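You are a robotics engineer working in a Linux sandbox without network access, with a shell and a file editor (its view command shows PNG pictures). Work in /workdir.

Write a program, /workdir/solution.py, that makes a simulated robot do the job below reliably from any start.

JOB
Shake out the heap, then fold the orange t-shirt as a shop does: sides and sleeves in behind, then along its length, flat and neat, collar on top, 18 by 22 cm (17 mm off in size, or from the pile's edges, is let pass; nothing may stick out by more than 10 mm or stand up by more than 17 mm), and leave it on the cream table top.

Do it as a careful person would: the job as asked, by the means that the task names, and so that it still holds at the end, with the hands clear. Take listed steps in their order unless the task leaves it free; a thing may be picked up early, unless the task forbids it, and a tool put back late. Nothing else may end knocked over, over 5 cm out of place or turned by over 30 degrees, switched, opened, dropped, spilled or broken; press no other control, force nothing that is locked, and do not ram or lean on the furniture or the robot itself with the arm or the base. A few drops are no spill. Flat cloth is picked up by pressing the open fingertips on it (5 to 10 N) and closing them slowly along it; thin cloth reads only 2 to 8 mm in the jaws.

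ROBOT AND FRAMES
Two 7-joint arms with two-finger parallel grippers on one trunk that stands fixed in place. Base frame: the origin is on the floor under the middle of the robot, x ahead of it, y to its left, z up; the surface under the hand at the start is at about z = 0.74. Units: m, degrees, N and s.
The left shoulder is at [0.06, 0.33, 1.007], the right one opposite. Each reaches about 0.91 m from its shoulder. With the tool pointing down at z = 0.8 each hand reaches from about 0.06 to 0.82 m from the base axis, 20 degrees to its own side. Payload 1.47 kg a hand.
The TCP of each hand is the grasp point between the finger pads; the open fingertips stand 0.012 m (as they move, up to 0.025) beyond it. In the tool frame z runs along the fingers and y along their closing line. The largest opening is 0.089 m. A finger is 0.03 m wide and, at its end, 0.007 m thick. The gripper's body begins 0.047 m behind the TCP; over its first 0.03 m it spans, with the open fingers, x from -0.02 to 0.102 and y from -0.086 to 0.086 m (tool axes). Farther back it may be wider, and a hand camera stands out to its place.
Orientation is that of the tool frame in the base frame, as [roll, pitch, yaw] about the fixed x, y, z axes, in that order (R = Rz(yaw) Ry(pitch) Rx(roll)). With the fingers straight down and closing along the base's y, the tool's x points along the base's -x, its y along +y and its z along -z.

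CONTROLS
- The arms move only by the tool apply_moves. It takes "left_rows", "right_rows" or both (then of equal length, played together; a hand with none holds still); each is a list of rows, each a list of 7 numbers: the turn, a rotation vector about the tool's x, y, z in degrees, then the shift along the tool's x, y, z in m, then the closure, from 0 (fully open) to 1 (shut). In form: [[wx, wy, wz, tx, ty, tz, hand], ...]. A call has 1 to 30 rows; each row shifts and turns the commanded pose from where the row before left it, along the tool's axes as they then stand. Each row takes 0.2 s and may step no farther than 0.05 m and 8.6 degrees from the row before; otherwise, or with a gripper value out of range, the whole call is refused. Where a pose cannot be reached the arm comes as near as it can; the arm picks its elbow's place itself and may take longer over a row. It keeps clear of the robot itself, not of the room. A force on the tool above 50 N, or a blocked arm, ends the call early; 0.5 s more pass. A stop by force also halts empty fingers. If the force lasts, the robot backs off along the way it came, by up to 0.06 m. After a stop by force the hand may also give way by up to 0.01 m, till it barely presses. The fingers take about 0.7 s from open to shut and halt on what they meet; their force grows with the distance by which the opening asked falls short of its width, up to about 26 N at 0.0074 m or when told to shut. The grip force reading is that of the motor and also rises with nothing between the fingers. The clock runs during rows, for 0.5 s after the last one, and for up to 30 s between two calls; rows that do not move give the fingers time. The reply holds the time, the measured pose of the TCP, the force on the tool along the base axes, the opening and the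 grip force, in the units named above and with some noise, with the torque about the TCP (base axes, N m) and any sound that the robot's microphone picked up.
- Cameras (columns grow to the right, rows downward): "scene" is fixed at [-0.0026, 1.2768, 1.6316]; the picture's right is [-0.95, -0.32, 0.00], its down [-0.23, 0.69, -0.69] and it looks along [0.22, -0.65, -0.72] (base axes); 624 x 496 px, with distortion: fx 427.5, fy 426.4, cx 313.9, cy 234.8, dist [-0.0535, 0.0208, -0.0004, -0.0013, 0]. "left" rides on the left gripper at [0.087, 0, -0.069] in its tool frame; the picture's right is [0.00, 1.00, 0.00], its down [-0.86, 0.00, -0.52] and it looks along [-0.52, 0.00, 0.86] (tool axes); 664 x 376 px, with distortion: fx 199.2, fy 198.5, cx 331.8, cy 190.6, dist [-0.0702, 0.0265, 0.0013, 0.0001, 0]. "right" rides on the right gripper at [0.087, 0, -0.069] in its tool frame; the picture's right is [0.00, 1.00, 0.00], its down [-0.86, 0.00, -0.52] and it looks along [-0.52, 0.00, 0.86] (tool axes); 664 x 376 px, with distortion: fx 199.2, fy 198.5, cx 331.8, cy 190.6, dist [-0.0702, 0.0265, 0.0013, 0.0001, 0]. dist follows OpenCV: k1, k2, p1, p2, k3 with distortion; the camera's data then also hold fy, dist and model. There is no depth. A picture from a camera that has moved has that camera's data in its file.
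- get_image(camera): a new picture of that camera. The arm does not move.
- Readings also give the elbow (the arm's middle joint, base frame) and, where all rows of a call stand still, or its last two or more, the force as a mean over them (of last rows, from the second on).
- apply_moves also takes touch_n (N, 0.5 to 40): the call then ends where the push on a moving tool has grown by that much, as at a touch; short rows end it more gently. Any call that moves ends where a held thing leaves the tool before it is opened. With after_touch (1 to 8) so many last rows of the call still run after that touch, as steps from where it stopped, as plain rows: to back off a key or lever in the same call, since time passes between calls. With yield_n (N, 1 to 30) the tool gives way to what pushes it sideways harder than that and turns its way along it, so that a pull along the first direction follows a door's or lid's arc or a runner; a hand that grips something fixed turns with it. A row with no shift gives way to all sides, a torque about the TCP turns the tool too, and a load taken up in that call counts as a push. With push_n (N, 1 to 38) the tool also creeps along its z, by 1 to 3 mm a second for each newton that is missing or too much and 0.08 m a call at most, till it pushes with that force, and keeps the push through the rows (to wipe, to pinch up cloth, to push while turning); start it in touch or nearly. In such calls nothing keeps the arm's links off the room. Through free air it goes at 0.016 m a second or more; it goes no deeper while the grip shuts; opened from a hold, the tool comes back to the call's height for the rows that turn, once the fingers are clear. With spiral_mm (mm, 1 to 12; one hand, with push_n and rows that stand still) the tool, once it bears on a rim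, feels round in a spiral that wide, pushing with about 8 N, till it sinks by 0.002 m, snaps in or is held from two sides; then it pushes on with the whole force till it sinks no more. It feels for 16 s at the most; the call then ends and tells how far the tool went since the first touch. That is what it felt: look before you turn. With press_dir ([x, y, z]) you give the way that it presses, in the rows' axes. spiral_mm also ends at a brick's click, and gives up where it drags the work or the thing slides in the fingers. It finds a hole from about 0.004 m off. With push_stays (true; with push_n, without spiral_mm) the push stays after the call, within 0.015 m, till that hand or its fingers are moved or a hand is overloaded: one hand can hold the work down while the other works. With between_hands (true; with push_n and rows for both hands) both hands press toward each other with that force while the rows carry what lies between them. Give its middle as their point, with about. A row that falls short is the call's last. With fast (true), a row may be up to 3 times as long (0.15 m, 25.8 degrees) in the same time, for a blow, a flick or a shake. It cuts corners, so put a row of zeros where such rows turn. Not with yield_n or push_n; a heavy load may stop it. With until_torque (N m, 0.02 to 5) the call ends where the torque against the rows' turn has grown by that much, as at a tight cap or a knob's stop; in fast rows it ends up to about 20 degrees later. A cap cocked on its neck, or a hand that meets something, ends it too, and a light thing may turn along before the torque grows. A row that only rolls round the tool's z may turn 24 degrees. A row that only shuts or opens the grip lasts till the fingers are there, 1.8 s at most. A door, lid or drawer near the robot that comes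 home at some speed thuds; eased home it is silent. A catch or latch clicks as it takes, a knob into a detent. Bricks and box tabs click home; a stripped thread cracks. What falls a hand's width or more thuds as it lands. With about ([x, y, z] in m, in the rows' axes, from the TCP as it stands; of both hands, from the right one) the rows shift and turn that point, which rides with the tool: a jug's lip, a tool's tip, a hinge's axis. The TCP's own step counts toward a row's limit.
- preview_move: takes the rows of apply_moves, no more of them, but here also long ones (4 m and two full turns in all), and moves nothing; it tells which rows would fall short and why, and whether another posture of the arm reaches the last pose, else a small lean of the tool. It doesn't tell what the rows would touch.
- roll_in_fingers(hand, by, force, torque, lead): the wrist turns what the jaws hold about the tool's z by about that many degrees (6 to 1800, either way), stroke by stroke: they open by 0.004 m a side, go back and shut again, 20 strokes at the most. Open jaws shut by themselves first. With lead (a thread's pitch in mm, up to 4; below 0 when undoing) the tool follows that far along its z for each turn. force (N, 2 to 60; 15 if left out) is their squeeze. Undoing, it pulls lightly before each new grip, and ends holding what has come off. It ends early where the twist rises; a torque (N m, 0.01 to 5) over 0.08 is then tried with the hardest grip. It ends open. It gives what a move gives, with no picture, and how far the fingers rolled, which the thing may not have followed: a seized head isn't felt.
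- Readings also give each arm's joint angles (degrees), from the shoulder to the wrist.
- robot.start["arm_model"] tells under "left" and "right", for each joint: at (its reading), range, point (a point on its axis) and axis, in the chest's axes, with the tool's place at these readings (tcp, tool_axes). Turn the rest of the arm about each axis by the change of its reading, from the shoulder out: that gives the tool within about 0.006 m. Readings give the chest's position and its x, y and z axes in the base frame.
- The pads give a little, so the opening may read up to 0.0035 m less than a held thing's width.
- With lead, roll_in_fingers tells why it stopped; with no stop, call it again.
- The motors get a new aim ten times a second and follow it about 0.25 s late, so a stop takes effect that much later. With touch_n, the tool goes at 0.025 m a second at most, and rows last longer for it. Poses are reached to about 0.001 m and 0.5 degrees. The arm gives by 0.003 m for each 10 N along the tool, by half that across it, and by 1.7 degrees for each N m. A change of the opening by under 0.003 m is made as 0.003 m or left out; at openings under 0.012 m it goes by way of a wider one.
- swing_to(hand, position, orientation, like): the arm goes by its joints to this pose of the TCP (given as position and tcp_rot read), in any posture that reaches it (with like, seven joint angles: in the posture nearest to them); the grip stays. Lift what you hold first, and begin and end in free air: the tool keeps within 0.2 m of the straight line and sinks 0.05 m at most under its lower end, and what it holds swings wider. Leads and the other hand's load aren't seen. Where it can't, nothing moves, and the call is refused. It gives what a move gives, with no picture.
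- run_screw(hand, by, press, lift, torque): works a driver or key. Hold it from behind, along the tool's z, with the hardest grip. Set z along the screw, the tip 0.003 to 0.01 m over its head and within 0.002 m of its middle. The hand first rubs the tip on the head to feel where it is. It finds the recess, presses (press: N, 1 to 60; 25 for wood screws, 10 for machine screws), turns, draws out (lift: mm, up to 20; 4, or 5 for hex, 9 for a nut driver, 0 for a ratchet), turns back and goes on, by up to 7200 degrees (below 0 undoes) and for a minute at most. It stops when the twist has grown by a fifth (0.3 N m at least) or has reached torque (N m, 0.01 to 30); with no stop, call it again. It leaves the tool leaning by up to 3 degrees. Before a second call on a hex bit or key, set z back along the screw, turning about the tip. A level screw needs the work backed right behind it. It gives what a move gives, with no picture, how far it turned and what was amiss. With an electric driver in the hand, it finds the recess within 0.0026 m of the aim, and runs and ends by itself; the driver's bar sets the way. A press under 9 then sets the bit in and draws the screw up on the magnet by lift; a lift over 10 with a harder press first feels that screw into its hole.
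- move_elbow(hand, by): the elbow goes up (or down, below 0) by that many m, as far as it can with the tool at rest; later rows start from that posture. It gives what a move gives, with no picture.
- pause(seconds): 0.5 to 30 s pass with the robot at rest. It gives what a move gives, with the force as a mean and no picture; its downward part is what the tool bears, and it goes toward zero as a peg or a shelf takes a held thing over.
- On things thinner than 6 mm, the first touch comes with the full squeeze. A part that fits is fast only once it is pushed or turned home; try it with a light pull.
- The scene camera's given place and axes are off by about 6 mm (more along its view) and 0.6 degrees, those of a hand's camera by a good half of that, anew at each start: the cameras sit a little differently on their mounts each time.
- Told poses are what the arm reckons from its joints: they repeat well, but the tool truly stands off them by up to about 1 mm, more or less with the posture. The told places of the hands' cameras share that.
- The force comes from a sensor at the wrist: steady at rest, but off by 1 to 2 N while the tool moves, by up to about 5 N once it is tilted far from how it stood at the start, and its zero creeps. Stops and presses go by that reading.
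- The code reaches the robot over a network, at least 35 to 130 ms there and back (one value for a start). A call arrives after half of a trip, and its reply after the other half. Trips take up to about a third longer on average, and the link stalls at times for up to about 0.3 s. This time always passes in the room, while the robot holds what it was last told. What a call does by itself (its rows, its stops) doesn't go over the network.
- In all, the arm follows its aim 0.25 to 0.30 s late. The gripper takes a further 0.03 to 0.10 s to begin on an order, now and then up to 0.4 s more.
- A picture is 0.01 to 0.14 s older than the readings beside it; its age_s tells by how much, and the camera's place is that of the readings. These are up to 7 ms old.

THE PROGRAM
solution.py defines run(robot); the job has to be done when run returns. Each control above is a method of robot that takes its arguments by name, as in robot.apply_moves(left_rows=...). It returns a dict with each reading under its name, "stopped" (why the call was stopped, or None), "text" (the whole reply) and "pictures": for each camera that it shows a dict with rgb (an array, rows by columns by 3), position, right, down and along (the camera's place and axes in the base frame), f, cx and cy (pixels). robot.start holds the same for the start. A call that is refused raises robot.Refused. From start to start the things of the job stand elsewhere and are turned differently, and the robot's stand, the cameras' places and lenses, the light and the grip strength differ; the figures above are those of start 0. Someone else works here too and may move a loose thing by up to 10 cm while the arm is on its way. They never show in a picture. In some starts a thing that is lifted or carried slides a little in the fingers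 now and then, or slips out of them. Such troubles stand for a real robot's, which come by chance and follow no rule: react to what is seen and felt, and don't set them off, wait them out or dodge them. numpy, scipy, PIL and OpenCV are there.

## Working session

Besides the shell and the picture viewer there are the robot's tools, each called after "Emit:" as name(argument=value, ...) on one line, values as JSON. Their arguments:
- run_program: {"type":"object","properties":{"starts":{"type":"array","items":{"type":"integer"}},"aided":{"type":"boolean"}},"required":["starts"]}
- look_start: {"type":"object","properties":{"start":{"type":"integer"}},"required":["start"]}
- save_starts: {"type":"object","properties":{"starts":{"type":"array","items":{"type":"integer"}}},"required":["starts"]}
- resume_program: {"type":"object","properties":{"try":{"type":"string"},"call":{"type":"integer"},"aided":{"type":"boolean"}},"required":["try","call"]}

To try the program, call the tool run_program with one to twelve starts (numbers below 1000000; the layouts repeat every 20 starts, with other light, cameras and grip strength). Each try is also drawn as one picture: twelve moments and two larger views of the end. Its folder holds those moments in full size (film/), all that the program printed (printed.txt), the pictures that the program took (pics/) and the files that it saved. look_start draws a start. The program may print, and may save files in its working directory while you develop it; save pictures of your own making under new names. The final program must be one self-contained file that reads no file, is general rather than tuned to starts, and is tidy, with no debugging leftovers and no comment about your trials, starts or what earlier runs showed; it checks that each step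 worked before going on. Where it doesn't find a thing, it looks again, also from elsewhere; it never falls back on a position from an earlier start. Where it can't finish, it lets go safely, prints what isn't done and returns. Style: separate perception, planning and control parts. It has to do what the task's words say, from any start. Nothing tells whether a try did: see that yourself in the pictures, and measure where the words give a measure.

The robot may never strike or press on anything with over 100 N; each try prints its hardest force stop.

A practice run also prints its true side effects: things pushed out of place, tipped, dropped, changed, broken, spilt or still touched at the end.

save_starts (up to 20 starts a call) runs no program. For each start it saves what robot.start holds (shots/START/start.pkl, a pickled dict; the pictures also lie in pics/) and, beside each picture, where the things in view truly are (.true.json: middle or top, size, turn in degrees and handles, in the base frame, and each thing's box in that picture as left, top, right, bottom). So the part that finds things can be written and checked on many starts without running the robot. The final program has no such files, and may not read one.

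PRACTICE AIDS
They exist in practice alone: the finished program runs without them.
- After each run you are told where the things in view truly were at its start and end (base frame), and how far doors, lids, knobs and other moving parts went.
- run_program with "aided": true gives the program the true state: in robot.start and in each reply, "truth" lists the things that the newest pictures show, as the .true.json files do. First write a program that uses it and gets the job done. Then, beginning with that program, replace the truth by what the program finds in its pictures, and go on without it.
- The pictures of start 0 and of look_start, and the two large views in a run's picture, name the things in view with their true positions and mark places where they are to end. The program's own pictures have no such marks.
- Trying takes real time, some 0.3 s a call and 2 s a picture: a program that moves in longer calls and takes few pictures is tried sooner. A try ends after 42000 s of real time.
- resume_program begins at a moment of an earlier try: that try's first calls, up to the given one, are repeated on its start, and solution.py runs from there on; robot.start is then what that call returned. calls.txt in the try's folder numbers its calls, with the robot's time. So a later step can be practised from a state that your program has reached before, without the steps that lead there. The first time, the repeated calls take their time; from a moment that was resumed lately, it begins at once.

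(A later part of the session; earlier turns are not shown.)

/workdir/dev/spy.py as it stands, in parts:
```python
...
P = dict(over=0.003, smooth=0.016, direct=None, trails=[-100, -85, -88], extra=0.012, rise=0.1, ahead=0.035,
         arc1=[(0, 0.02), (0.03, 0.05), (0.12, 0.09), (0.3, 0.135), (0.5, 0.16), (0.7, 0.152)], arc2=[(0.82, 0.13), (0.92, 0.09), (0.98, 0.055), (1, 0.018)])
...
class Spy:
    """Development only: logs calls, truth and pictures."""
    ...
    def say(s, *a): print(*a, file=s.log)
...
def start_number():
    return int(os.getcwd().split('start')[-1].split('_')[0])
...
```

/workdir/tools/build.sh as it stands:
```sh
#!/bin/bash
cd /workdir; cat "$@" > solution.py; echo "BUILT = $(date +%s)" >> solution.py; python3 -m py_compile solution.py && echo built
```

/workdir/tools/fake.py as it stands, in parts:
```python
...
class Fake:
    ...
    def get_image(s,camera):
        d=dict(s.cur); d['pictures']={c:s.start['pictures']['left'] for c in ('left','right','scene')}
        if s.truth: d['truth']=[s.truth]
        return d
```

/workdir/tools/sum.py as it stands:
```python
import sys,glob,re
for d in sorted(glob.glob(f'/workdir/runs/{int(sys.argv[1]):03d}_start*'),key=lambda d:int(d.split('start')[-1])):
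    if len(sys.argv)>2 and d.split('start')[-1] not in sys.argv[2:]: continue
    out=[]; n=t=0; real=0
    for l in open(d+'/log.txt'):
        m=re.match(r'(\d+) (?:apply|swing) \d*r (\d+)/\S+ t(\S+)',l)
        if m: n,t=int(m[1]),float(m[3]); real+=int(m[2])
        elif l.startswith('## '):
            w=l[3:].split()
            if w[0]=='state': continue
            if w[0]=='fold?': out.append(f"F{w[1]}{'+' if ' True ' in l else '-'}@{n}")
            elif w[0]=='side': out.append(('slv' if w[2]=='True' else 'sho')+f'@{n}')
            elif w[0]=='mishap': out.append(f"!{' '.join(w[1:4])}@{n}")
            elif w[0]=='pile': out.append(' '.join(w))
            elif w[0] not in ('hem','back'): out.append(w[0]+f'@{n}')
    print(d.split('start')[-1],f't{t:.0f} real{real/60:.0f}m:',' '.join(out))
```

```bash
cd /workdir && cut -c1-190 tmp/001_start2/log.txt | grep -v '^[0-9]* pic' | head -150
```

```text
variant {'over': 0.003, 'smooth': 0.016, 'direct': None, 'trails': [-100, -85, -88], 'extra': 0.012, 'rise': 0.1, 'ahead': 0.035, 'arc1': [(0, 0.02), (0.03, 0.05), (0.12, 0.09), (0.3, 0.135)
2 apply 8r 0/2.2 t2.2 r[0.3,-0.25,1.064] F0.0 w89.0 q[-2,-46,13,138,9,88,-23] e[0.1,-0.3,1.3]  
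3 swing 0r 0/2.0 t4.2 l[0.418,0.4,1.08] F0.0 w88.8 q[-68,-33,42,119,21,87,148] e[0.06,0.33,1.3]  
4 apply 5r 0/1.6 t5.8 l[0.592,0.358,1.154] F0.0 w89.0 q[-3,15,7,68,-12,98,92] e[0.06,0.33,1.3]  
6 apply 9r 1/2.4 t8.2 l[0.592,0.407,1.154] F0.0 w89.0 q[-36,21,34,62,-2,101,-94] e[0.06,0.33,1.3]  
## state () 0.0301 False the shirt is not folded
## shake out [] 0.030128 0
8 apply 5r 0/1.6 t9.8 l[0.532,0.495,0.884] F0.0 w50.0 q[-38,12,19,117,-5,52,-11] e[0.06,0.33,1.3]  
10 apply 3r 0/1.2 t11.0 l[0.532,0.495,0.767] F0.0 w50.0 q[-30,24,11,122,-8,35,-9] e[0.06,0.33,1.3]  
11 apply 8r 0/2.2 t13.2 l[0.534,0.47,0.767] F0.0 w4.0 q[-28,24,12,123,-8,34,-6] e[0.06,0.33,1.3]  
12 apply 16r 1/3.8 t17.0 l[0.42,0.2,1.304] F0.0 w4.0 q[-12,3,34,54,-2,123,21] e[0.06,0.33,1.3]  
13 apply 8r 0/2.2 t19.2 l[0.414,0.202,1.304] F0.0 w4.0 q[-3,-18,16,81,6,101,15] e[0.06,0.33,1.3]  
14 apply 22r 1/5.0 t24.2 l[0.4,0.64,0.785] F0.0 w4.0 q[-23,17,-19,130,10,34,-49] e[0.06,0.33,1.3]  
15 apply 4r 1/1.4 t25.6 r[0.376,0.223,1.074] F0.0 w89.0 q[38,36,45,59,-36,90,86] e[0.1,-0.3,1.3]  
17 apply 2r 0/1.0 t26.6 r[0.319,0.203,0.884] F0.0 w50.0 q[30,36,44,92,-27,63,103] e[0.1,-0.3,1.3]  
19 apply 3r 0/1.2 t27.8 r[0.319,0.203,0.767] F0.0 w50.0 q[34,45,36,96,-32,50,106] e[0.1,-0.3,1.3]  
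20 apply 8r 0/2.2 t30.0 r[0.329,0.226,0.767] F0.0 w4.0 q[37,49,35,89,-33,53,105] e[0.1,-0.3,1.3]  
21 apply 12r 1/3.0 t33.0 l[0.48,0.46,1.174] F0.0 w4.0 q[-11,-4,-6,87,0,97,-7] e[0.06,0.33,1.3] r[0.478,0.048,1.174] F0.0 w4.0 q[13,22,43,60,-16,97,63] e[0.1,-0.3,1.3]  
22 apply 3r 0/1.2 t34.2 l[0.48,0.56,1.174] F0.0 w4.0 q[-18,4,-11,77,1,98,-20] e[0.06,0.33,1.3]  
23 apply 1r 0/0.8 t35.0 l[0.48,0.552,1.174] F0.0 w4.0 q[-18,4,-11,78,1,98,-19] e[0.06,0.33,1.3] r[0.478,0.048,1.174] F0.0 w4.0 q[13,22,43,60,-16,97,63] e[0.1,-0.3,1.3]  
24 apply 8r 1/2.2 t37.2 l[0.478,0.551,1.174] F0.0 w4.0 q[-19,-3,-9,88,0,89,-18] e[0.06,0.33,1.3] r[0.473,0.045,1.173] F0.0 w4.0 q[10,1,33,89,-3,69,56] e[0.1,-0.3,1.3]  
25 apply 20r 2/4.6 t41.8 l[0.26,0.552,0.772] F0.0 w4.0 q[-30,-7,-20,164,-6,23,-34] e[0.06,0.33,1.3] r[0.26,0.05,0.772] F0.0 w4.0 q[28,16,33,137,-17,30,87] e[0.1,-0.3,1.3]  
26 apply 8r 1/2.2 t44.0 l[0.253,0.594,0.866] F0.0 w40.0 q[-36,-20,-18,154,-9,45,-37] e[0.06,0.33,1.3] r[0.251,0.008,0.866] F0.0 w40.0 q[28,-8,33,142,6,44,68] e[0.1,-0.3,1.3]  
27 apply 3r 0/1.2 t45.2 r[0.3,-0.25,1.064] F0.0 w89.0 q[44,-47,-16,138,-12,89,3] e[0.1,-0.3,1.3]  
28 apply 4r 0/1.4 t46.6 l[0.44,0.256,1.154] F0.0 w89.0 q[-66,-35,56,99,19,99,79] e[0.06,0.33,1.3]  
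30 apply 9r 1/2.4 t49.0 l[0.44,0.304,1.154] F0.0 w89.0 q[-11,-17,7,104,12,94,-94] e[0.06,0.33,1.3]  
## state () 0.1103 False the shirt is not folded
## diagonal Frame(origin=array([0.52940521, 0.28056832]), angle=-179.80794124301826)
32 apply 5r 1/1.6 t50.6 l[0.225,0.533,0.884] F0.0 w50.0 q[-50,-38,-1,164,0,54,-38] e[0.06,0.33,1.3] r[0.528,0.126,0.884] F0.0 w50.0 q[49,41,-7,72,5,67,-6] e[0.1,-0.3,1.3]  
35 apply 1r 0/0.8 t51.4 l[0.225,0.533,0.849] F0.0 w50.0 q[-45,-32,-7,167,-5,45,-35] e[0.06,0.33,1.3] r[0.528,0.126,0.849] F0.0 w50.0 q[49,43,-6,75,5,62,-6] e[0.1,-0.3,1.3]  
36 apply 2r 1/1.0 t52.4 l[0.225,0.533,0.779] F0.0 w50.0 q[-40,-16,-13,171,-8,25,-33] e[0.06,0.33,1.3] r[0.528,0.126,0.779] F0.0 w50.0 q[48,48,-5,77,5,54,-6] e[0.1,-0.3,1.3]  
37 apply 1r 0/0.8 t53.2 l[0.225,0.533,0.767] F0.0 w50.0 q[-40,-13,-13,171,-8,22,-33] e[0.06,0.33,1.3] r[0.528,0.126,0.767] F0.0 w50.0 q[48,50,-5,77,5,53,-6] e[0.1,-0.3,1.3]  
38 apply 8r 0/2.2 t55.4 l[0.23,0.509,0.767] F0.0 w4.0 q[-38,-16,-10,174,-8,22,-29] e[0.06,0.33,1.3] r[0.509,0.143,0.767] F0.0 w4.0 q[50,49,-5,78,5,53,-3] e[0.1,-0.3,1.3]  
39 apply 12r 1/3.0 t58.4 l[0.48,0.5,1.174] F0.0 w4.0 q[-25,-1,3,84,0,97,-47] e[0.06,0.33,1.3] r[0.478,0.048,1.174] F0.0 w4.0 q[51,19,-13,60,4,95,30] e[0.1,-0.3,1.3]  
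40 apply 2r 0/1.0 t59.4 l[0.48,0.56,1.174] F0.0 w4.0 q[-28,4,0,77,0,98,-54] e[0.06,0.33,1.3]  
41 apply 1r 0/0.8 t60.2 l[0.48,0.552,1.174] F0.0 w4.0 q[-28,4,0,78,0,98,-53] e[0.06,0.33,1.3] r[0.478,0.048,1.174] F0.0 w4.0 q[51,19,-13,60,4,95,30] e[0.1,-0.3,1.3]  
42 apply 8r 1/2.2 t62.4 l[0.478,0.551,1.174] F0.0 w4.0 q[-25,-3,-3,88,0,89,-53] e[0.06,0.33,1.3] r[0.473,0.045,1.173] F0.0 w4.0 q[46,1,-4,89,-2,69,34] e[0.1,-0.3,1.3]  
43 apply 20r 1/4.6 t67.0 l[0.26,0.552,0.772] F0.0 w4.0 q[-34,-7,-15,164,-5,23,-70] e[0.06,0.33,1.3] r[0.26,0.05,0.772] F0.0 w4.0 q[58,13,4,138,-2,29,54] e[0.1,-0.3,1.3]  
44 apply 8r 0/2.2 t69.2 l[0.278,0.591,0.866] F0.0 w40.0 q[-38,-17,-12,152,-5,45,-71] e[0.06,0.33,1.3] r[0.267,0.008,0.866] F0.0 w40.0 q[56,-5,3,141,0,44,48] e[0.1,-0.3,1.3]  
45 apply 3r 0/1.2 t70.4 r[0.3,-0.25,1.064] F0.0 w89.0 q[47,-48,-18,137,-13,89,5] e[0.1,-0.3,1.3]  
46 apply 4r 0/1.4 t71.8 l[0.44,0.304,1.154] F0.0 w89.0 q[-9,-17,5,104,12,94,-94] e[0.06,0.33,1.3]  
48 apply 9r 1/2.4 t74.2 l[0.44,0.256,1.154] F0.0 w89.0 q[-54,-27,52,100,11,96,86] e[0.06,0.33,1.3]  
## state () 0.1029 False the shirt is not folded
## side lay False Frame(origin=array([0.11659886, 0.1481284 ]), angle=37.008842567818135) Frame(origin=array([0.388, 0.12 ]), angle=np.float64(75.0))
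50 apply 9r 1/2.4 t76.6 l[0.506,0.279,0.884] F0.0 w50.0 q[-36,3,42,129,-3,49,-73] e[0.06,0.33,1.3] r[0.218,0.038,0.884] F0.0 w50.0 q[37,-7,29,139,5,48,100] e[0.1,-0.3,1.3]  
53 apply 3r 1/1.2 t77.8 l[0.506,0.279,0.767] F0.0 w50.0 q[-24,19,29,133,-18,31,-62] e[0.06,0.33,1.3] r[0.218,0.038,0.767] F0.0 w50.0 q[40,11,25,143,-10,27,111] e[0.1,-0.3,1.3]  
54 apply 8r 0/2.2 t80.0 l[0.481,0.275,0.767] F0.0 w4.0 q[-24,16,30,138,-16,29,-62] e[0.06,0.33,1.3] r[0.233,0.058,0.767] F0.0 w4.0 q[41,15,24,138,-12,29,112] e[0.1,-0.3,1.3]  
55 apply 12r 1/3.0 t83.0 l[0.584,0.425,1.189] F0.0 w4.0 q[-26,21,24,54,-9,107,-56] e[0.06,0.33,1.3] r[0.432,0.099,1.144] F0.0 w4.0 q[37,26,20,55,-8,101,59] e[0.1,-0.3,1.3]  
56 apply 4r 0/1.4 t84.4 l[0.576,0.424,1.188] F0.0 w4.0 q[-28,-3,16,89,3,76,-63] e[0.06,0.33,1.3] r[0.429,0.097,1.144] F0.0 w4.0 q[33,13,21,75,-7,84,59] e[0.1,-0.3,1.3]  
57 apply 3r 0/1.2 t85.6 l[0.59,0.485,1.178] F0.0 w4.0 q[-26,20,14,57,-5,101,-64] e[0.06,0.33,1.3] r[0.521,0.124,1.225] F0.0 w4.0 q[31,20,20,59,-9,75,54] e[0.1,-0.3,1.3]  
58 apply 4r 0/1.4 t87.0 l[0.583,0.484,1.176] F0.0 w4.0 q[-26,-2,9,92,2,69,-68] e[0.06,0.33,1.3] r[0.518,0.122,1.222] F0.0 w4.0 q[26,7,21,84,-6,51,54] e[0.1,-0.3,1.3]  
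59 apply 20r 1/4.6 t91.6 l[0.371,0.524,0.772] F0.0 w4.0 q[-32,4,0,150,0,25,-83] e[0.06,0.33,1.3] r[0.26,0.18,0.772] F0.0 w4.0 q[50,32,20,110,-16,41,85] e[0.1,-0.3,1.3]  
60 apply 8r 1/2.2 t93.8 l[0.404,0.551,0.866] F0.0 w40.0 q[-33,-3,0,138,0,45,-84] e[0.06,0.33,1.3] r[0.255,0.137,0.866] F0.0 w40.0 q[44,15,24,117,-8,49,79] e[0.1,-0.3,1.3]  
61 apply 4r 0/1.4 t95.2 r[0.3,-0.25,1.064] F0.0 w89.0 q[39,-46,-13,138,-10,88,0] e[0.1,-0.3,1.3]  
62 apply 3r 0/1.2 t96.4 l[0.444,0.353,1.154] F0.0 w89.0 q[-18,-15,7,102,12,95,-101] e[0.06,0.33,1.3]  
64 apply 9r 1/2.4 t98.8 l[0.444,0.305,1.154] F0.0 w89.0 q[-55,-26,48,102,9,95,81] e[0.06,0.33,1.3]  
## state (0,) 0.1101 True the shirt is not folded
## side lay True Frame(origin=array([0.33516448, 0.12758329]), angle=69.28014048890809) Frame(origin=array([0.388, 0.12 ]), angle=np.float64(75.0))
66 apply 4r 1/1.4 t100.2 l[0.647,0.366,0.884] F0.0 w50.0 q[-39,35,44,93,-27,63,84] e[0.06,0.33,1.3] r[0.482,0.086,0.884] F0.0 w50.0 q[47,28,-3,93,2,59,-27] e[0.1,-0.3,1.3]  
69 apply 3r 1/1.2 t101.4 l[0.647,0.366,0.767] F0.0 w50.0 q[-33,44,35,97,-32,49,87] e[0.06,0.33,1.3] r[0.482,0.086,0.767] F0.0 w50.0 q[42,38,3,98,-2,44,-24] e[0.1,-0.3,1.3]  
70 apply 8r 0/2.2 t103.6 l[0.624,0.374,0.767] F0.0 w4.0 q[-36,40,36,104,-32,46,86] e[0.06,0.33,1.3] r[0.458,0.094,0.767] F0.0 w4.0 q[44,36,3,101,-3,43,-22] e[0.1,-0.3,1.3]  
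71 apply 12r 1/3.0 t106.6 l[0.577,0.469,1.243] F0.0 w4.0 q[-46,15,42,59,-12,98,88] e[0.06,0.33,1.3] r[0.543,0.126,1.233] F0.0 w4.0 q[39,22,6,56,-3,72,-53] e[0.1,-0.3,1.3]  
72 apply 23r 2/5.2 t111.8 l[0.293,0.496,0.772] F0.0 w4.0 q[-59,-10,27,166,11,23,54] e[0.06,0.33,1.3] r[0.271,0.159,0.772] F0.0 w4.0 q[57,28,11,114,-8,38,-25] e[0.1,-0.3,1.3]  
73 apply 8r 1/2.2 t114.0 l[0.251,0.49,0.866] F0.0 w40.0 q[-49,-39,10,168,8,51,51] e[0.06,0.33,1.3] r[0.228,0.153,0.866] F0.0 w40.0 q[58,15,13,116,-4,50,-23] e[0.1,-0.3,1.3]  
74 apply 4r 0/1.4 t115.4 r[0.3,-0.25,1.064] F0.0 w89.0 q[31,-45,-8,138,-6,87,-5] e[0.1,-0.3,1.3]  
75 apply 4r 0/1.4 t116.8 l[0.444,0.305,1.154] F0.0 w89.0 q[-44,-22,42,102,4,94,86] e[0.06,0.33,1.3]  
77 apply 9r 1/2.4 t119.2 l[0.444,0.353,1.154] F0.0 w89.0 q[-7,-15,-3,102,9,95,-99] e[0.06,0.33,1.3]  
## state (0,) 0.1443 False the shirt is not folded
## fold? 0 Frame(origin=array([0.36607948, 0.08399187]), angle=70.57801176293869) 1.0 False hem5 collar5 seam+3 slv+8 sh+4 seam-2 slv-6 sh-3 exc11 wr34
## side lay True Frame(origin=array([0.36607948, 0.08399187]), angle=70.57801176293869) Frame(origin=array([0.388, 0.12 ]), angle=np.float64(75.0))
79 apply 8r 1/2.2 t121.4 l[0.257,0.467,0.884] F0.0 w50.0 q[-51,-45,17,167,14,58,25] e[0.06,0.33,1.3] r[0.234,0.149,0.884] F0.0 w50.0 q[55,13,16,115,-5,52,2] e[0.1,-0.3,1.3]  
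82 apply 3r 1/1.2 t122.6 l[0.257,0.467,0.767] F0.0 w50.0 q[-69,-22,46,173,36,26,12] e[0.06,0.33,1.3] r[0.234,0.149,0.767] F0.0 w50.0 q[62,26,8,119,-6,35,4] e[0.1,-0.3,1.3]  
83 apply 8r 0/2.2 t124.8 l[0.281,0.459,0.767] F0.0 w4.0 q[-71,-18,50,170,34,26,18] e[0.06,0.33,1.3] r[0.258,0.141,0.767] F0.0 w4.0 q[59,26,8,119,-6,36,0] e[0.1,-0.3,1.3]  
84 apply 14r 2/3.4 t128.2 l[0.576,0.47,1.262] F0.0 w4.0 q[-44,13,38,58,-10,97,65] e[0.06,0.33,1.3] r[0.544,0.129,1.231] F0.0 w4.0 q[43,22,1,56,0,72,-31] e[0.1,-0.3,1.3]  
85 apply 23r 2/5.2 t133.4 l[0.274,0.498,0.772] F0.0 w4.0 q[-56,-12,22,169,12,23,29] e[0.06,0.33,1.3] r[0.273,0.162,0.772] F0.0 w4.0 q[60,29,6,113,-5,38,-5] e[0.1,-0.3,1.3]  
86 apply 8r 1/2.2 t135.6 l[0.232,0.51,0.866] F0.0 w40.0 q[-58,-39,13,168,10,52,21] e[0.06,0.33,1.3] r[0.232,0.173,0.866] F0.0 w40.0 q[64,18,8,111,-3,51,-2] e[0.1,-0.3,1.3]  
87 apply 4r 0/1.4 t137.0 r[0.3,-0.25,1.064] F0.0 w89.0 q[38,-46,-13,138,-9,88,0] e[0.1,-0.3,1.3]  
88 apply 4r 0/1.4 t138.4 l[0.444,0.305,1.154] F0.0 w89.0 q[-59,-28,50,102,11,95,79] e[0.06,0.33,1.3]  
90 apply 9r 1/2.4 t140.8 l[0.444,0.353,1.154] F0.0 w89.0 q[-28,-15,15,102,14,96,-103] e[0.06,0.33,1.3]  
## state (0,) 0.1099 False the shirt is not folded
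## fold? 0 Frame(origin=array([0.36539539, 0.08302181]), angle=71.42261332541635) 1.15 False hem5 collar9 seam+77 slv+160 sh+79 seam-2 slv-6 sh-2 exc92 wr5277
## side lay True Frame(origin=array([0.36539539, 0.08302181]), angle=71.42261332541635) Frame(origin=array([0.388, 0.12 ]), angle=np.float64(75.0))
92 apply 8r 1/2.2 t143.0 l[0.689,0.312,0.884] F0.0 w50.0 q[-3,36,6,81,-4,64,75] e[0.06,0.33,1.3] r[0.518,0.051,0.884] F0.0 w50.0 q[46,29,-7,92,4,59,-34] e[0.1,-0.3,1.3]  
95 apply 3r 1/1.2 t144.2 l[0.689,0.312,0.767] F0.0 w50.0 q[-2,45,5,86,-4,49,76] e[0.06,0.33,1.3] r[0.518,0.051,0.767] F0.0 w50.0 q[41,39,-1,97,1,45,-32] e[0.1,-0.3,1.3]  
96 apply 8r 0/2.2 t146.4 l[0.666,0.32,0.767] F0.0 w4.0 q[-3,40,5,94,-4,46,75] e[0.06,0.33,1.3] r[0.494,0.059,0.767] F0.0 w4.0 q[43,36,-1,100,1,43,-30] e[0.1,-0.3,1.3]  
97 apply 13r 1/3.2 t149.6 l[0.575,0.468,1.267] F0.0 w4.0 q[-13,11,-3,56,1,97,89] e[0.06,0.33,1.3] r[0.543,0.127,1.237] F0.0 w4.0 q[42,22,3,54,-1,73,-61] e[0.1,-0.3,1.3]  
98 apply 23r 2/5.2 t154.8 l[0.269,0.497,0.772] F0.0 w4.0 q[-25,-13,-16,170,-9,23,72] e[0.06,0.33,1.3] r[0.268,0.16,0.772] F0.0 w4.0 q[59,28,8,114,-6,38,-33] e[0.1,-0.3,1.3]  
99 apply 8r 1/2.2 t157.0 l[0.227,0.486,0.866] F0.0 w40.0 q[-32,-46,-12,171,-11,55,70] e[0.06,0.33,1.3] r[0.226,0.149,0.866] F0.0 w40.0 q[61,14,10,117,-3,49,-31] e[0.1,-0.3,1.3]  
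100 apply 4r 0/1.4 t158.4 r[0.3,-0.25,1.064] F0.0 w89.0 q[31,-46,-8,138,-6,87,-4] e[0.1,-0.3,1.3]  
101 apply 4r 0/1.4 t159.8 l[0.444,0.305,1.154] F0.0 w89.0 q[-16,-16,21,102,-4,94,94] e[0.06,0.33,1.3]  
103 apply 9r 1/2.4 t162.2 l[0.444,0.353,1.154] F0.0 w89.0 q[23,-17,-27,102,2,94,-92] e[0.06,0.33,1.3]  
## state (0,) 0.076 False the shirt is not folded
## fold? 0 Frame(origin=array([0.43946639, 0.05819869]), angle=72.72873857726505) 1.3 False hem60 collar71 seam+2 slv+91 sh+29 seam-141 slv-226 sh-143 exc143 wr5279
## shake out [Frame(origin=array([0.43946639, 0.05819869]), angle=72.72873857726505), Frame(origin=array([0.57397472, 0.45728862]), angle=-110.39029874558805)] 0.07601999999999999 0
105 apply 4r 0/1.4 t163.6 l[0.296,0.104,0.884] F0.0 w50.0 q[28,-22,15,152,8,49,-17] e[0.06,0.33,1.3]  
107 apply 3r 0/1.2 t164.8 l[0.296,0.104,0.767] F0.0 w50.0 q[27,-1,17,158,1,22,-12] e[0.06,0.33,1.3]  
108 apply 8r 0/2.2 t167.0 l[0.317,0.118,0.767] F0.0 w4.0 q[25,0,15,157,0,23,-16] e[0.06,0.33,1.3]  
109 apply 14r 1/3.4 t170.4 l[0.42,0.2,1.304] F0.0 w4.0 q[22,2,-3,54,0,123,20] e[0.06,0.33,1.3]  
110 apply 8r 0/2.2 t172.6 l[0.414,0.202,1.304] F0.0 w4.0 q[18,-17,2,81,-1,101,20] e[0.06,0.33,1.3]  
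111 apply 22r 1/5.0 t177.6 l[0.4,0.64,0.785] F0.0 w4.0 q[-8,19,-34,130,18,35,-56] e[0.06,0.33,1.3]  
112 apply 4r 0/1.4 t179.0 r[0.376,0.223,1.074] F0.0 w89.0 q[58,30,10,60,-15,84,77] e[0.1,-0.3,1.3]  
114 apply 2r 0/1.0 t180.0 r[0.319,0.203,0.884] F0.0 w50.0 q[56,28,10,93,-6,59,90] e[0.1,-0.3,1.3]  
116 apply 3r 0/1.2 t181.2 r[0.319,0.203,0.767] F0.0 w50.0 q[57,38,9,98,-8,44,91] e[0.1,-0.3,1.3]  
117 apply 8r 0/2.2 t183.4 r[0.329,0.226,0.767] F0.0 w4.0 q[57,43,8,90,-8,48,91] e[0.1,-0.3,1.3]  
118 apply 12r 1/3.0 t186.4 l[0.48,0.46,1.174] F0.0 w4.0 q[5,-4,-21,87,-2,97,-6] e[0.06,0.33,1.3] r[0.478,0.048,1.174] F0.0 w4.0 q[39,18,5,60,-2,95,56] e[0.1,-0.3,1.3]  
119 apply 3r 0/1.2 t187.6 l[0.48,0.56,1.174] F0.0 w4.0 q[-3,5,-28,77,2,98,-21] e[0.06,0.33,1.3]  
120 apply 1r 0/0.8 t188.4 l[0.48,0.552,1.174] F0.0 w4.0 q[-2,4,-27,78,2,98,-19] e[0.06,0.33,1.3] r[0.478,0.048,1.174] F0.0 w4.0 q[39,18,5,60,-2,95,56] e[0.1,-0.3,1.3]  
121 apply 8r 1/2.2 t190.6 l[0.478,0.551,1.174] F0.0 w4.0 q[-11,-3,-16,88,0,89,-18] e[0.06,0.33,1.3] r[0.473,0.045,1.173] F0.0 w4.0 q[35,1,8,89,-2,69,56] e[0.1,-0.3,1.3]  
122 apply 20r 1/4.6 t195.2 l[0.26,0.552,0.772] F0.0 w4.0 q[-24,-8,-26,164,-8,23,-32] e[0.06,0.33,1.3] r[0.26,0.05,0.772] F0.0 w4.0 q[48,14,13,137,-6,29,80] e[0.1,-0.3,1.3]  
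123 apply 8r 1/2.2 t197.4 l[0.253,0.594,0.866] F0.0 w40.0 q[-31,-20,-23,154,-11,46,-36] e[0.06,0.33,1.3] r[0.251,0.008,0.866] F0.0 w40.0 q[48,-7,13,142,2,44,72] e[0.1,-0.3,1.3]  
124 apply 3r 0/1.2 t198.6 r[0.3,-0.25,1.064] F0.0 w89.0 q[47,-48,-18,137,-13,89,5] e[0.1,-0.3,1.3]  
125 apply 4r 1/1.4 t200.0 l[0.44,0.256,1.154] F0.0 w89.0 q[-66,-35,56,99,19,99,78] e[0.06,0.33,1.3]  
127 apply 9r 1/2.4 t202.4 l[0.44,0.304,1.154] F0.0 w89.0 q[-11,-17,7,104,12,94,-94] e[0.06,0.33,1.3]  
## state () 0.0767 False the shirt is not folded
## shake out [Frame(origin=array([0.49955257, 0.28755244]), angle=-108.70121219015702)] 0.076668 0
129 apply 5r 1/1.6 t204.0 l[0.23,-0.076,0.884] F0.0 w50.0 q[16,1,51,131,-1,49,13] e[0.06,0.33,1.3]  
131 apply 3r 0/1.2 t205.2 l[0.23,-0.076,0.767] F0.0 w50.0 q[32,19,34,134,-21,31,28] e[0.06,0.33,1.3]  
132 apply 8r 0/2.2 t207.4 l[0.251,-0.062,0.767] F0.0 w4.0 q[29,18,34,136,-20,31,24] e[0.06,0.33,1.3]  
133 apply 16r 1/3.8 t211.2 l[0.42,0.2,1.304] F0.0 w4.0 q[9,2,11,54,0,123,20] e[0.06,0.33,1.3]  
134 apply 8r 0/2.2 t213.4 l[0.414,0.202,1.304] F0.0 w4.0 q[10,-17,8,81,2,101,18] e[0.06,0.33,1.3]  
135 apply 22r 1/5.0 t218.4 l[0.4,0.64,0.785] F0.0 w4.0 q[-14,18,-28,130,15,35,-53] e[0.06,0.33,1.3]  
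136 apply 4r 0/1.4 t219.8 r[0.376,0.223,1.074] F0.0 w89.0 q[66,30,-3,61,-8,84,74] e[0.1,-0.3,1.3]  
138 apply 2r 0/1.0 t220.8 r[0.319,0.203,0.884] F0.0 w50.0 q[65,28,-2,93,1,59,86] e[0.1,-0.3,1.3]  
140 apply 3r 0/1.2 t222.0 r[0.319,0.203,0.767] F0.0 w50.0 q[65,38,-1,98,1,44,86] e[0.1,-0.3,1.3]  
141 apply 8r 0/2.2 t224.2 r[0.329,0.226,0.767] F0.0 w4.0 q[65,42,-1,90,1,48,86] e[0.1,-0.3,1.3]  
142 apply 12r 1/3.0 t227.2 l[0.48,0.46,1.174] F0.0 w4.0 q[-1,-4,-15,87,-1,97,-7] e[0.06,0.33,1.3] r[0.478,0.048,1.174] F0.0 w4.0 q[47,18,-7,60,2,95,53] e[0.1,-0.3,1.3]  
143 apply 3r 0/1.2 t228.4 l[0.48,0.56,1.174] F0.0 w4.0 q[-9,5,-21,77,2,98,-20] e[0.06,0.33,1.3]  
144 apply 1r 0/0.8 t229.2 l[0.48,0.552,1.174] F0.0 w4.0 q[-8,4,-21,78,1,98,-19] e[0.06,0.33,1.3] r[0.478,0.048,1.174] F0.0 w4.0 q[47,18,-7,60,2,95,53] e[0.1,-0.3,1.3]  
145 apply 8r 1/2.2 t231.4 l[0.478,0.551,1.174] F0.0 w4.0 q[-14,-3,-13,88,0,89,-18] e[0.06,0.33,1.3] r[0.473,0.045,1.173] F0.0 w4.0 q[42,1,0,89,-2,69,56] e[0.1,-0.3,1.3]  
146 apply 20r 1/4.6 t236.0 l[0.26,0.552,0.772] F0.0 w4.0 q[-26,-7,-24,164,-8,23,-33] e[0.06,0.33,1.3] r[0.26,0.05,0.772] F0.0 w4.0 q[55,13,7,137,-3,29,77] e[0.1,-0.3,1.3]  
147 apply 8r 1/2.2 t238.2 l[0.253,0.594,0.866] F0.0 w40.0 q[-33,-20,-21,154,-10,46,-36] e[0.06,0.33,1.3] r[0.251,0.008,0.866] F0.0 w40.0 q[54,-7,7,142,1,44,72] e[0.1,-0.3,1.3]  
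148 apply 3r 0/1.2 t239.4 r[0.3,-0.25,1.064] F0.0 w89.0 q[50,-49,-20,137,-15,90,7] e[0.1,-0.3,1.3]  
149 apply 4r 1/1.4 t240.8 l[0.44,0.256,1.154] F0.0 w89.0 q[-66,-35,56,99,19,99,78] e[0.06,0.33,1.3]  
151 apply 9r 1/2.4 t243.2 l[0.44,0.304,1.154] F0.0 w89.0 q[-11,-17,7,104,12,94,-94] e[0.06,0.33,1.3]  
## state () 0.0392 True the shirt is not folded
## shake out [] 0.03916 0
153 apply 6r 1/1.8 t245.0 l[0.401,-0.069,0.884] F0.0 w50.0 q[-67,-46,101,108,49,70,41] e[0.06,0.33,1.3]  
155 apply 3r 0/1.2 t246.2 l[0.401,-0.069,0.767] F0.0 w50.0 q[-73,-56,113,111,62,60,35] e[0.06,0.33,1.3]  
156 apply 8r 0/2.2 t248.4 l[0.391,-0.046,0.767] F0.0 w4.0 q[-70,-54,111,117,62,58,33] e[0.06,0.33,1.3]  
157 apply 15r 1/3.6 t252.0 l[0.42,0.2,1.304] F0.0 w4.0 q[-39,5,66,54,-5,124,24] e[0.06,0.33,1.3]  
158 apply 8r 1/2.2 t254.2 l[0.414,0.202,1.304] F0.0 w4.0 q[-47,-27,39,80,24,106,0] e[0.06,0.33,1.3]  
159 apply 22r 1/5.0 t259.2 l[0.4,0.64,0.785] F0.0 w4.0 q[-62,17,20,130,-10,34,-35] e[0.06,0.33,1.3]  
160 apply 4r 0/1.4 t260.6 r[0.376,0.223,1.074] F0.0 w89.0 q[67,30,-5,61,-7,83,73] e[0.1,-0.3,1.3]  
162 apply 2r 0/1.0 t261.6 r[0.319,0.203,0.884] F0.0 w50.0 q[67,28,-4,93,2,59,85] e[0.1,-0.3,1.3]  
164 apply 3r 0/1.2 t262.8 r[0.319,0.203,0.767] F0.0 w50.0 q[63,38,2,98,-2,44,87] e[0.1,-0.3,1.3]  
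165 apply 8r 0/2.2 t265.0 r[0.329,0.226,0.767] F0.0 w4.0 q[63,42,2,90,-2,48,88] e[0.1,-0.3,1.3]  
166 apply 12r 1/3.0 t268.0 l[0.48,0.46,1.174] F0.0 w4.0 q[-54,-5,34,87,3,97,-10] e[0.06,0.33,1.3] r[0.478,0.048,1.174] F0.0 w4.0 q[43,18,-2,60,1,95,54] e[0.1,-0.3,1.3]  
167 apply 3r 0/1.2 t269.2 l[0.48,0.56,1.174] F0.0 w4.0 q[-57,5,31,77,-3,98,-17] e[0.06,0.33,1.3]  
168 apply 1r 0/0.8 t270.0 l[0.48,0.552,1.174] F0.0 w4.0 q[-57,4,31,78,-2,98,-16] e[0.06,0.33,1.3] r[0.478,0.048,1.174] F0.0 w4.0 q[43,18,-2,60,1,95,54] e[0.1,-0.3,1.3]  
169 apply 8r 1/2.2 t272.2 l[0.478,0.551,1.174] F0.0 w4.0 q[-41,-3,12,88,1,89,-19] e[0.06,0.33,1.3] r[0.473,0.045,1.173] F0.0 w4.0 q[39,1,4,89,-2,69,56] e[0.1,-0.3,1.3]  
```

```bash
cd /workdir && cat > dev/main.py <<'E'


job_run = run
def run(robot):
    k = start_number()
    P.update(VARIANTS.get(k, {}))
    spy = Spy(robot, LIMIT); spy.say('variant', P)
    try: job_run(spy)
    except TimeoutError: spy.say('timeout')
    else: spy.get_image(camera='scene')
LIMIT = 105*60
B = dict(direct=[-95, -70, -80], rise=0.15, extra=0.025)
VARIANTS = {k: B for k in (4, 7, 14, 15, 18, 19)}
E
tools/build.sh src/[1-5]_*.py dev/spy.py dev/main.py; ls runs | tail -3
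```

```text
built
026_start5
026_start9
027_start7
```

Emit:
run_program(starts=[2,4,5,6,7,11,13,14,15,16,18,19], aided=true)

```text
start 2: the program ran to its end; ended at 340 s after 165 calls; force stops 0; side effects: child tee is still touched; picture: runs/028_start2/film.png
truly, at the start (base frame, m): cream table top top [0.597, 0.378, 0.74], turned 90.0 degrees; orange t-shirt middle [0.584, 0.379, 0.772], its own corners (two of the hem, then the upper outer ends) [[0.663, 0.384, 0.741], [0.591, 0.375, 0.741], [0.534, 0.477, 0.741], [0.639, 0.302, 0.741]], the middle of its top edge [0.5, 0.401, 0.745], 20% lying open; shallow tiffin tin middle [0.487, -0.322, 0.763], turned 90.0 degrees; shallow tiffin tin middle [0.632, -0.322, 0.763], turned 90.0 degrees; laundry tub middle [0.77, 0.052, 0.775], turned -69.0 degrees
truly, at the end (base frame, m): cream table top top [0.597, 0.378, 0.74], turned 90.0 degrees; orange t-shirt middle [0.348, 0.298, 0.745], its own corners (two of the hem, then the upper outer ends) [[0.247, 0.046, 0.745], [0.409, 0.243, 0.742], [0.257, 0.534, 0.745], [0.564, 0.199, 0.749]], the middle of its top edge [0.456, 0.437, 0.742], 72% lying open; shallow tiffin tin middle [0.487, -0.322, 0.763], turned 90.0 degrees

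start 4: the program ran to its end; ended at 275 s after 139 calls; force stops 0; side effects: none; picture: runs/028_start4/film.png
truly, at the start (base frame, m): cream table top top [0.597, 0.478, 0.74], turned 90.0 degrees; orange t-shirt middle [0.59, 0.497, 0.772], its own corners (two of the hem, then the upper outer ends) [[0.511, 0.493, 0.741], [0.583, 0.501, 0.741], [0.639, 0.399, 0.741], [0.535, 0.574, 0.741]], the middle of its top edge [0.674, 0.475, 0.745], 20% lying open; laundry tub middle [0.758, 0.093, 0.775], turned -62.0 degrees; shallow tiffin tin middle [0.487, -0.222, 0.763], turned 90.0 degrees
truly, at the end (base frame, m): cream table top top [0.597, 0.478, 0.74], turned 90.0 degrees; orange t-shirt middle [0.349, 0.302, 0.745], its own corners (two of the hem, then the upper outer ends) [[0.403, 0.353, 0.745], [0.26, 0.556, 0.753], [0.55, 0.418, 0.741], [0.252, 0.047, 0.743]], the middle of its top edge [0.476, 0.17, 0.749], 71% lying open; shallow tiffin tin middle [0.487, -0.222, 0.763], turned 90.0 degrees; shallow tiffin tin middle [0.487, -0.362, 0.763], turned 90.0 degrees; tiffin lid middle [0.477, -0.502, 0.757], turned 90.0 degrees

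start 5: the program ran to its end; ended at 365 s after 180 calls; force stops 0; side effects: child tee is still touched; picture: runs/028_start5/film.png
truly, at the start (base frame, m): cream table top top [0.597, 0.528, 0.74], turned 90.0 degrees; orange t-shirt middle [0.584, 0.529, 0.772], its own corners (two of the hem, then the upper outer ends) [[0.663, 0.534, 0.741], [0.591, 0.525, 0.741], [0.534, 0.627, 0.741], [0.639, 0.452, 0.741]], the middle of its top edge [0.5, 0.551, 0.745], 20% lying open; shallow tiffin tin middle [0.487, -0.172, 0.763], turned 90.0 degrees
truly, at the end (base frame, m): cream table top top [0.597, 0.528, 0.74], turned 90.0 degrees; orange t-shirt middle [0.537, 0.352, 1.039], its own corners (two of the hem, then the upper outer ends) [[0.527, 0.152, 1.222], [0.531, 0.124, 0.925], [0.491, 0.444, 0.809], [0.59, 0.473, 1.079]], the middle of its top edge [0.521, 0.539, 1.052], 17% lying open

start 6: the program ran to its end; ended at 287 s after 144 calls; force stops 0; side effects: child tee is still touched; picture: runs/028_start6/film.png
truly, at the start (base frame, m): cream table top top [0.597, 0.428, 0.74], turned 90.0 degrees; orange t-shirt middle [0.59, 0.447, 0.772], its own corners (two of the hem, then the upper outer ends) [[0.511, 0.443, 0.741], [0.583, 0.451, 0.741], [0.639, 0.349, 0.741], [0.535, 0.524, 0.741]], the middle of its top edge [0.674, 0.425, 0.745], 20% lying open; shallow tiffin tin middle [0.487, -0.272, 0.763], turned 90.0 degrees; shallow tiffin tin middle [0.632, -0.272, 0.763], turned 90.0 degrees; laundry tub middle [0.806, 0.121, 0.775], turned -78.0 degrees; shallow tiffin tin middle [0.487, -0.412, 0.763], turned 90.0 degrees
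truly, at the end (base frame, m): cream table top top [0.597, 0.428, 0.74], turned 90.0 degrees; orange t-shirt middle [0.392, 0.383, 0.754], its own corners (two of the hem, then the upper outer ends) [[0.505, 0.393, 0.742], [0.397, 0.639, 0.772], [0.351, 0.341, 0.756], [0.479, 0.165, 0.744]], the middle of its top edge [0.324, 0.265, 0.761], 44% lying open; laundry tub middle [0.806, 0.121, 0.775], turned -78.0 degrees

start 7: the program ran to its end; ended at 338 s after 170 calls; force stops 0; side effects: child tee is still touched; picture: runs/028_start7/film.png
truly, at the start (base frame, m): cream table top top [0.597, 0.528, 0.74], turned 90.0 degrees; orange t-shirt middle [0.59, 0.547, 0.772], its own corners (two of the hem, then the upper outer ends) [[0.511, 0.543, 0.741], [0.583, 0.551, 0.741], [0.639, 0.449, 0.741], [0.535, 0.624, 0.741]], the middle of its top edge [0.674, 0.525, 0.745], 20% lying open; shallow tiffin tin middle [0.487, -0.172, 0.763], turned 90.0 degrees; shallow tiffin tin middle [0.632, -0.172, 0.763], turned 90.0 degrees; shallow tiffin tin middle [0.487, -0.312, 0.763], turned 90.0 degrees; deep tiffin tin middle [0.632, -0.312, 0.773], turned 90.0 degrees; laundry tub middle [0.806, 0.137, 0.775], turned -83.0 degrees
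truly, at the end (base frame, m): cream table top top [0.597, 0.528, 0.74], turned 90.0 degrees; orange t-shirt middle [0.428, 0.337, 0.745], its own corners (two of the hem, then the upper outer ends) [[0.278, 0.145, 0.751], [0.532, 0.093, 0.749], [0.673, 0.356, 0.744], [0.257, 0.513, 0.751]], the middle of its top edge [0.474, 0.523, 0.742], 91% lying open; shallow tiffin tin middle [0.487, -0.172, 0.763], turned 90.0 degrees

start 11: the program ran to its end; ended at 301 s after 167 calls; force stops 0; side effects: none; picture: runs/028_start11/film.png
truly, at the start (base frame, m): cream table top top [0.597, 0.428, 0.74], turned 90.0 degrees; orange t-shirt middle [0.59, 0.447, 0.772], its own corners (two of the hem, then the upper outer ends) [[0.511, 0.443, 0.741], [0.583, 0.451, 0.741], [0.639, 0.349, 0.741], [0.535, 0.524, 0.741]], the middle of its top edge [0.674, 0.425, 0.745], 20% lying open; shallow tiffin tin middle [0.487, -0.272, 0.763], turned 90.0 degrees; laundry tub middle [0.777, 0.064, 0.775], turned -90.0 degrees; shallow tiffin tin middle [0.632, -0.272, 0.763], turned 90.0 degrees
truly, at the end (base frame, m): orange t-shirt middle [0.352, 0.019, 0.754], its own corners (two of the hem, then the upper outer ends) [[0.342, -0.074, 0.755], [0.295, -0.074, 0.757], [0.382, 0.0, 0.766], [0.374, -0.023, 0.752]], the middle of its top edge [0.321, -0.075, 0.747], 26% lying open; shallow tiffin tin middle [0.487, -0.272, 0.763], turned 90.0 degrees; shallow tiffin tin middle [0.487, -0.412, 0.763], turned 90.0 degrees
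The shirt is folded and lies on the table.

start 13: the program ran to its end; ended at 332 s after 166 calls; force stops 0; side effects: child tee is still touched; picture: runs/028_start13/film.png
truly, at the start (base frame, m): cream table top top [0.597, 0.378, 0.74], turned 90.0 degrees; orange t-shirt middle [0.59, 0.397, 0.772], its own corners (two of the hem, then the upper outer ends) [[0.511, 0.393, 0.741], [0.583, 0.401, 0.741], [0.639, 0.299, 0.741], [0.535, 0.474, 0.741]], the middle of its top edge [0.674, 0.375, 0.745], 20% lying open; laundry tub middle [0.753, -0.017, 0.775], turned -103.0 degrees; shallow tiffin tin middle [0.487, -0.322, 0.763], turned 90.0 degrees; shallow tiffin tin middle [0.632, -0.322, 0.763], turned 90.0 degrees
truly, at the end (base frame, m): cream table top top [0.597, 0.378, 0.74], turned 90.0 degrees; orange t-shirt middle [0.481, 0.229, 1.037], its own corners (two of the hem, then the upper outer ends) [[0.507, 0.453, 1.137], [0.521, 0.325, 0.942], [0.532, 0.04, 1.148], [0.511, 0.269, 0.861]], the middle of its top edge [0.47, 0.088, 1.001], 28% lying open

start 14: the program ran to its end; ended at 325 s after 157 calls; force stops 0; side effects: none; picture: runs/028_start14/film.png
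truly, at the start (base frame, m): cream table top top [0.597, 0.428, 0.74], turned 90.0 degrees; orange t-shirt middle [0.584, 0.429, 0.772], its own corners (two of the hem, then the upper outer ends) [[0.663, 0.434, 0.741], [0.591, 0.425, 0.741], [0.534, 0.527, 0.741], [0.639, 0.352, 0.741]], the middle of its top edge [0.5, 0.451, 0.745], 20% lying open; shallow tiffin tin middle [0.487, -0.272, 0.763], turned 90.0 degrees; shallow tiffin tin middle [0.632, -0.272, 0.763], turned 90.0 degrees; laundry tub middle [0.853, 0.056, 0.775], turned -79.0 degrees
truly, at the end (base frame, m): cream table top top [0.597, 0.428, 0.74], turned 90.0 degrees; orange t-shirt middle [0.442, 0.329, 0.744], its own corners (two of the hem, then the upper outer ends) [[0.544, 0.094, 0.742], [0.262, 0.149, 0.748], [0.243, 0.509, 0.745], [0.689, 0.335, 0.742]], the middle of its top edge [0.503, 0.507, 0.744], 92% lying open; shallow tiffin tin middle [0.487, -0.272, 0.763], turned 90.0 degrees; shallow tiffin tin middle [0.487, -0.412, 0.763], turned 90.0 degrees

start 15: the program ran to its end; ended at 343 s after 168 calls; force stops 0; side effects: child tee is still touched; picture: runs/028_start15/film.png
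truly, at the start (base frame, m): cream table top top [0.597, 0.428, 0.74], turned 90.0 degrees; orange t-shirt middle [0.59, 0.447, 0.772], its own corners (two of the hem, then the upper outer ends) [[0.511, 0.443, 0.741], [0.583, 0.451, 0.741], [0.639, 0.349, 0.741], [0.535, 0.524, 0.741]], the middle of its top edge [0.674, 0.425, 0.745], 20% lying open; laundry tub middle [0.786, 0.097, 0.775], turned -73.0 degrees; shallow tiffin tin middle [0.487, -0.272, 0.763], turned 90.0 degrees
truly, at the end (base frame, m): cream table top top [0.597, 0.428, 0.74], turned 90.0 degrees; orange t-shirt middle [0.447, 0.331, 0.745], its own corners (two of the hem, then the upper outer ends) [[0.52, 0.119, 0.741], [0.262, 0.152, 0.743], [0.248, 0.504, 0.749], [0.697, 0.333, 0.744]], the middle of its top edge [0.505, 0.5, 0.743], 86% lying open; laundry tub middle [0.786, 0.097, 0.775], turned -73.0 degrees; shallow tiffin tin middle [0.487, -0.272, 0.763], turned 90.0 degrees; shallow tiffin tin middle [0.632, -0.272, 0.763], turned 90.0 degrees

start 16: the program ran to its end; ended at 330 s after 171 calls; force stops 0; side effects: none; picture: runs/028_start16/film.png
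truly, at the start (base frame, m): cream table top top [0.597, 0.428, 0.74], turned 90.0 degrees; orange t-shirt middle [0.584, 0.429, 0.772], its own corners (two of the hem, then the upper outer ends) [[0.663, 0.434, 0.741], [0.591, 0.425, 0.741], [0.534, 0.527, 0.741], [0.639, 0.352, 0.741]], the middle of its top edge [0.5, 0.451, 0.745], 20% lying open; shallow tiffin tin middle [0.487, -0.272, 0.763], turned 90.0 degrees
truly, at the end (base frame, m): cream table top top [0.597, 0.428, 0.74], turned 90.0 degrees; orange t-shirt middle [0.453, 0.327, 0.744], its own corners (two of the hem, then the upper outer ends) [[0.255, 0.155, 0.751], [0.533, 0.073, 0.749], [0.706, 0.331, 0.742], [0.266, 0.507, 0.752]], the middle of its top edge [0.515, 0.509, 0.742], 95% lying open

start 18: the program ran to its end; ended at 336 s after 168 calls; force stops 0; side effects: child tee is still touched; picture: runs/028_start18/film.png
truly, at the start (base frame, m): cream table top top [0.597, 0.378, 0.74], turned 90.0 degrees; orange t-shirt middle [0.59, 0.397, 0.772], its own corners (two of the hem, then the upper outer ends) [[0.511, 0.393, 0.741], [0.583, 0.401, 0.741], [0.639, 0.299, 0.741], [0.535, 0.474, 0.741]], the middle of its top edge [0.674, 0.375, 0.745], 20% lying open
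truly, at the end (base frame, m): cream table top top [0.597, 0.378, 0.74], turned 90.0 degrees; orange t-shirt middle [0.568, 0.321, 1.05], its own corners (two of the hem, then the upper outer ends) [[0.55, 0.121, 1.204], [0.579, 0.114, 0.931], [0.555, 0.353, 0.803], [0.583, 0.488, 1.253]], the middle of its top edge [0.571, 0.482, 1.001], 15% lying open

start 19: the program ran to its end; ended at 351 s after 170 calls; force stops 0; side effects: child tee is still touched; picture: runs/028_start19/film.png
truly, at the start (base frame, m): cream table top top [0.597, 0.428, 0.74], turned 90.0 degrees; orange t-shirt middle [0.584, 0.429, 0.772], its own corners (two of the hem, then the upper outer ends) [[0.663, 0.434, 0.741], [0.591, 0.425, 0.741], [0.534, 0.527, 0.741], [0.639, 0.352, 0.741]], the middle of its top edge [0.5, 0.451, 0.745], 20% lying open; shallow tiffin tin middle [0.487, -0.272, 0.763], turned 90.0 degrees; shallow tiffin tin middle [0.632, -0.272, 0.763], turned 90.0 degrees; laundry tub middle [0.78, 0.113, 0.775], turned -98.0 degrees
truly, at the end (base frame, m): cream table top top [0.597, 0.428, 0.74], turned 90.0 degrees; orange t-shirt middle [0.479, 0.313, 1.053], its own corners (two of the hem, then the upper outer ends) [[0.468, 0.04, 1.134], [0.463, 0.254, 1.008], [0.484, 0.557, 1.163], [0.488, 0.218, 0.836]], the middle of its top edge [0.507, 0.452, 0.942], 19% lying open
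```

```bash
cd /workdir && python3 tools/sum.py 28 && cat tools/states.py tools/seq.py
```

```text
2 t340 real104m: shake@6 sho@41 slv@57 F0-@72 slv@72 F0-@87 slv@87 F0-@100 slv@100 F0-@115 slv@115 F0-@128 slv@128 F0-@143 shake@143
4 t274 real93m: shake@5 shake@31 shake@69 shake@103 shake@138
5 t365 real104m: shake@6 sho@36 slv@54 F0-@67 slv@67 F0-@84 slv@84 F0+@97 slv@97 F0+@112 slv@112 F0+@125 slv@125 F0+@140 shake@140 sho@170
6 t287 real104m: shake@8 diagonal@34 shake@57 shake@81 diagonal@108 shake@130
7 t338 real105m: shake@5 diagonal@36 slv@63 slv@81 slv@101 shake@116 slv@140 F0-@161 slv@161
11 t301 real88m: shake@8 diagonal@34 sho@63 slv@79 F0-@92 slv@92 F0+@107 F1+@120 F2+@135 F2+@146 pile 0.186 0.215 0.006 0.009
13 t332 real103m: shake@6 diagonal@35 sho@55 slv@71 F0-@84 slv@84 F0-@97 sho@97 F0-@115 sho@115 F0-@135 sho@135 shake@151
14 t324 real103m: shake@5 slv@38 shake@54 slv@80 F0-@98 slv@98 sho@114 slv@130 F0-@143 slv@143 F0-@156 slv@156
15 t343 real103m: shake@5 shake@37 diagonal@61 slv@85 F0-@101 slv@101 F0-@117 slv@117 F0-@132 slv@132 F0-@145 slv@145 F0-@160 sho@160
16 t330 real104m: shake@7 sho@42 shake@58 shake@95 diagonal@119 sho@146 F0-@162 slv@162
18 t336 real103m: shake@7 diagonal@36 sho@56 slv@72 F0-@85 slv@85 F0-@98 slv@98 F0-@113 shake@113 slv@143 slv@161
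19 t351 real105m: shake@7 slv@40 slv@60 slv@75 F0-@90 slv@90 F0-@105 slv@105 slv@125 F0-@138 slv@138 F0-@151 shake@151
"""Montage of every survey of a run: python3 tools/states.py run [starts...]"""
exec(open('/workdir/tools/lab.py').read())
import re
ims=[];lab=[];COLS=int(os.environ.get('COLS',8)); S=float(os.environ.get('S',0.48))
for d in runs(int(sys.argv[1])):
    no=d.split('start')[-1]
    if len(sys.argv)>2 and no not in sys.argv[2:]: continue
    lines=open(d+'/log.txt').read().split('\n'); last=[]
    for i,l in enumerate(lines):
        m=re.match(r'(\d+) pic left',l)
        if m: last.append(int(m[1]))
        if l.startswith('## state'):
            nxt=' '.join(''.join(x[3:].split()[:3])[:13] for x in lines[i+1:i+4] if x.startswith('## '))
            nxt=nxt.replace('Frame','').replace('sidelay','').replace('fold?','F').replace('(origin=','').replace('(o','').replace('(','')
            L=[load(d+f'/p{k:03d}_left.pkl') for k in last[-2:]]
            class V: pictures=[l[0] for l in L]
            ims.append(draw(V,box=(0.14,0.84,-0.15,0.68),s=S,t=L[-1][1])); lab.append(f'{no}@{last[-1]} {nxt}')
    while len(ims)%COLS: ims.append(np.zeros_like(ims[0])); lab.append('')
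mont(ims,'/workdir/tmp/a.png',COLS,None,lab)
"""Last K surveys of given starts, larger: python3 tools/seq.py run K starts..."""
exec(open('/workdir/tools/lab.py').read())
import re
ims=[];lab=[];K=int(sys.argv[2]); S=float(os.environ.get('S',1.15)); SK=int(os.environ.get('SKIP',0))
for d in runs(int(sys.argv[1])):
    no=d.split('start')[-1]
    if len(sys.argv)>3 and no not in sys.argv[3:]: continue
    lines=open(d+'/log.txt').read().split('\n'); last=[]; st=[]
    for i,l in enumerate(lines):
        m=re.match(r'(\d+) pic left',l)
        if m: last.append(int(m[1]))
        if l.startswith('## state'): st.append(last[-2:])
    st=st[:len(st)-SK]
    for ks in st[-K:]:
        L=[load(d+f'/p{k:03d}_left.pkl') for k in ks]; t=L[-1][1]
        v=View([l[0] for l in L]); c=v.centre; x0=max(c[0]-0.29,0.14); y0=max(c[1]-0.28,-0.3)
        ims.append(cv2.resize(draw(v,box=(x0,x0+0.58,y0,y0+0.56),s=S,t=t),(int(280*S),int(290*S)))); lab.append(f"{no}@{ks[-1]} {t['top_z'] if t else ''} {v.area:.4f}")
    while len(ims)%K: ims.append(np.zeros_like(ims[0])); lab.append('')
mont(ims,'/workdir/tmp/a.png',int(os.environ.get('COLS',K)),None,lab)
```

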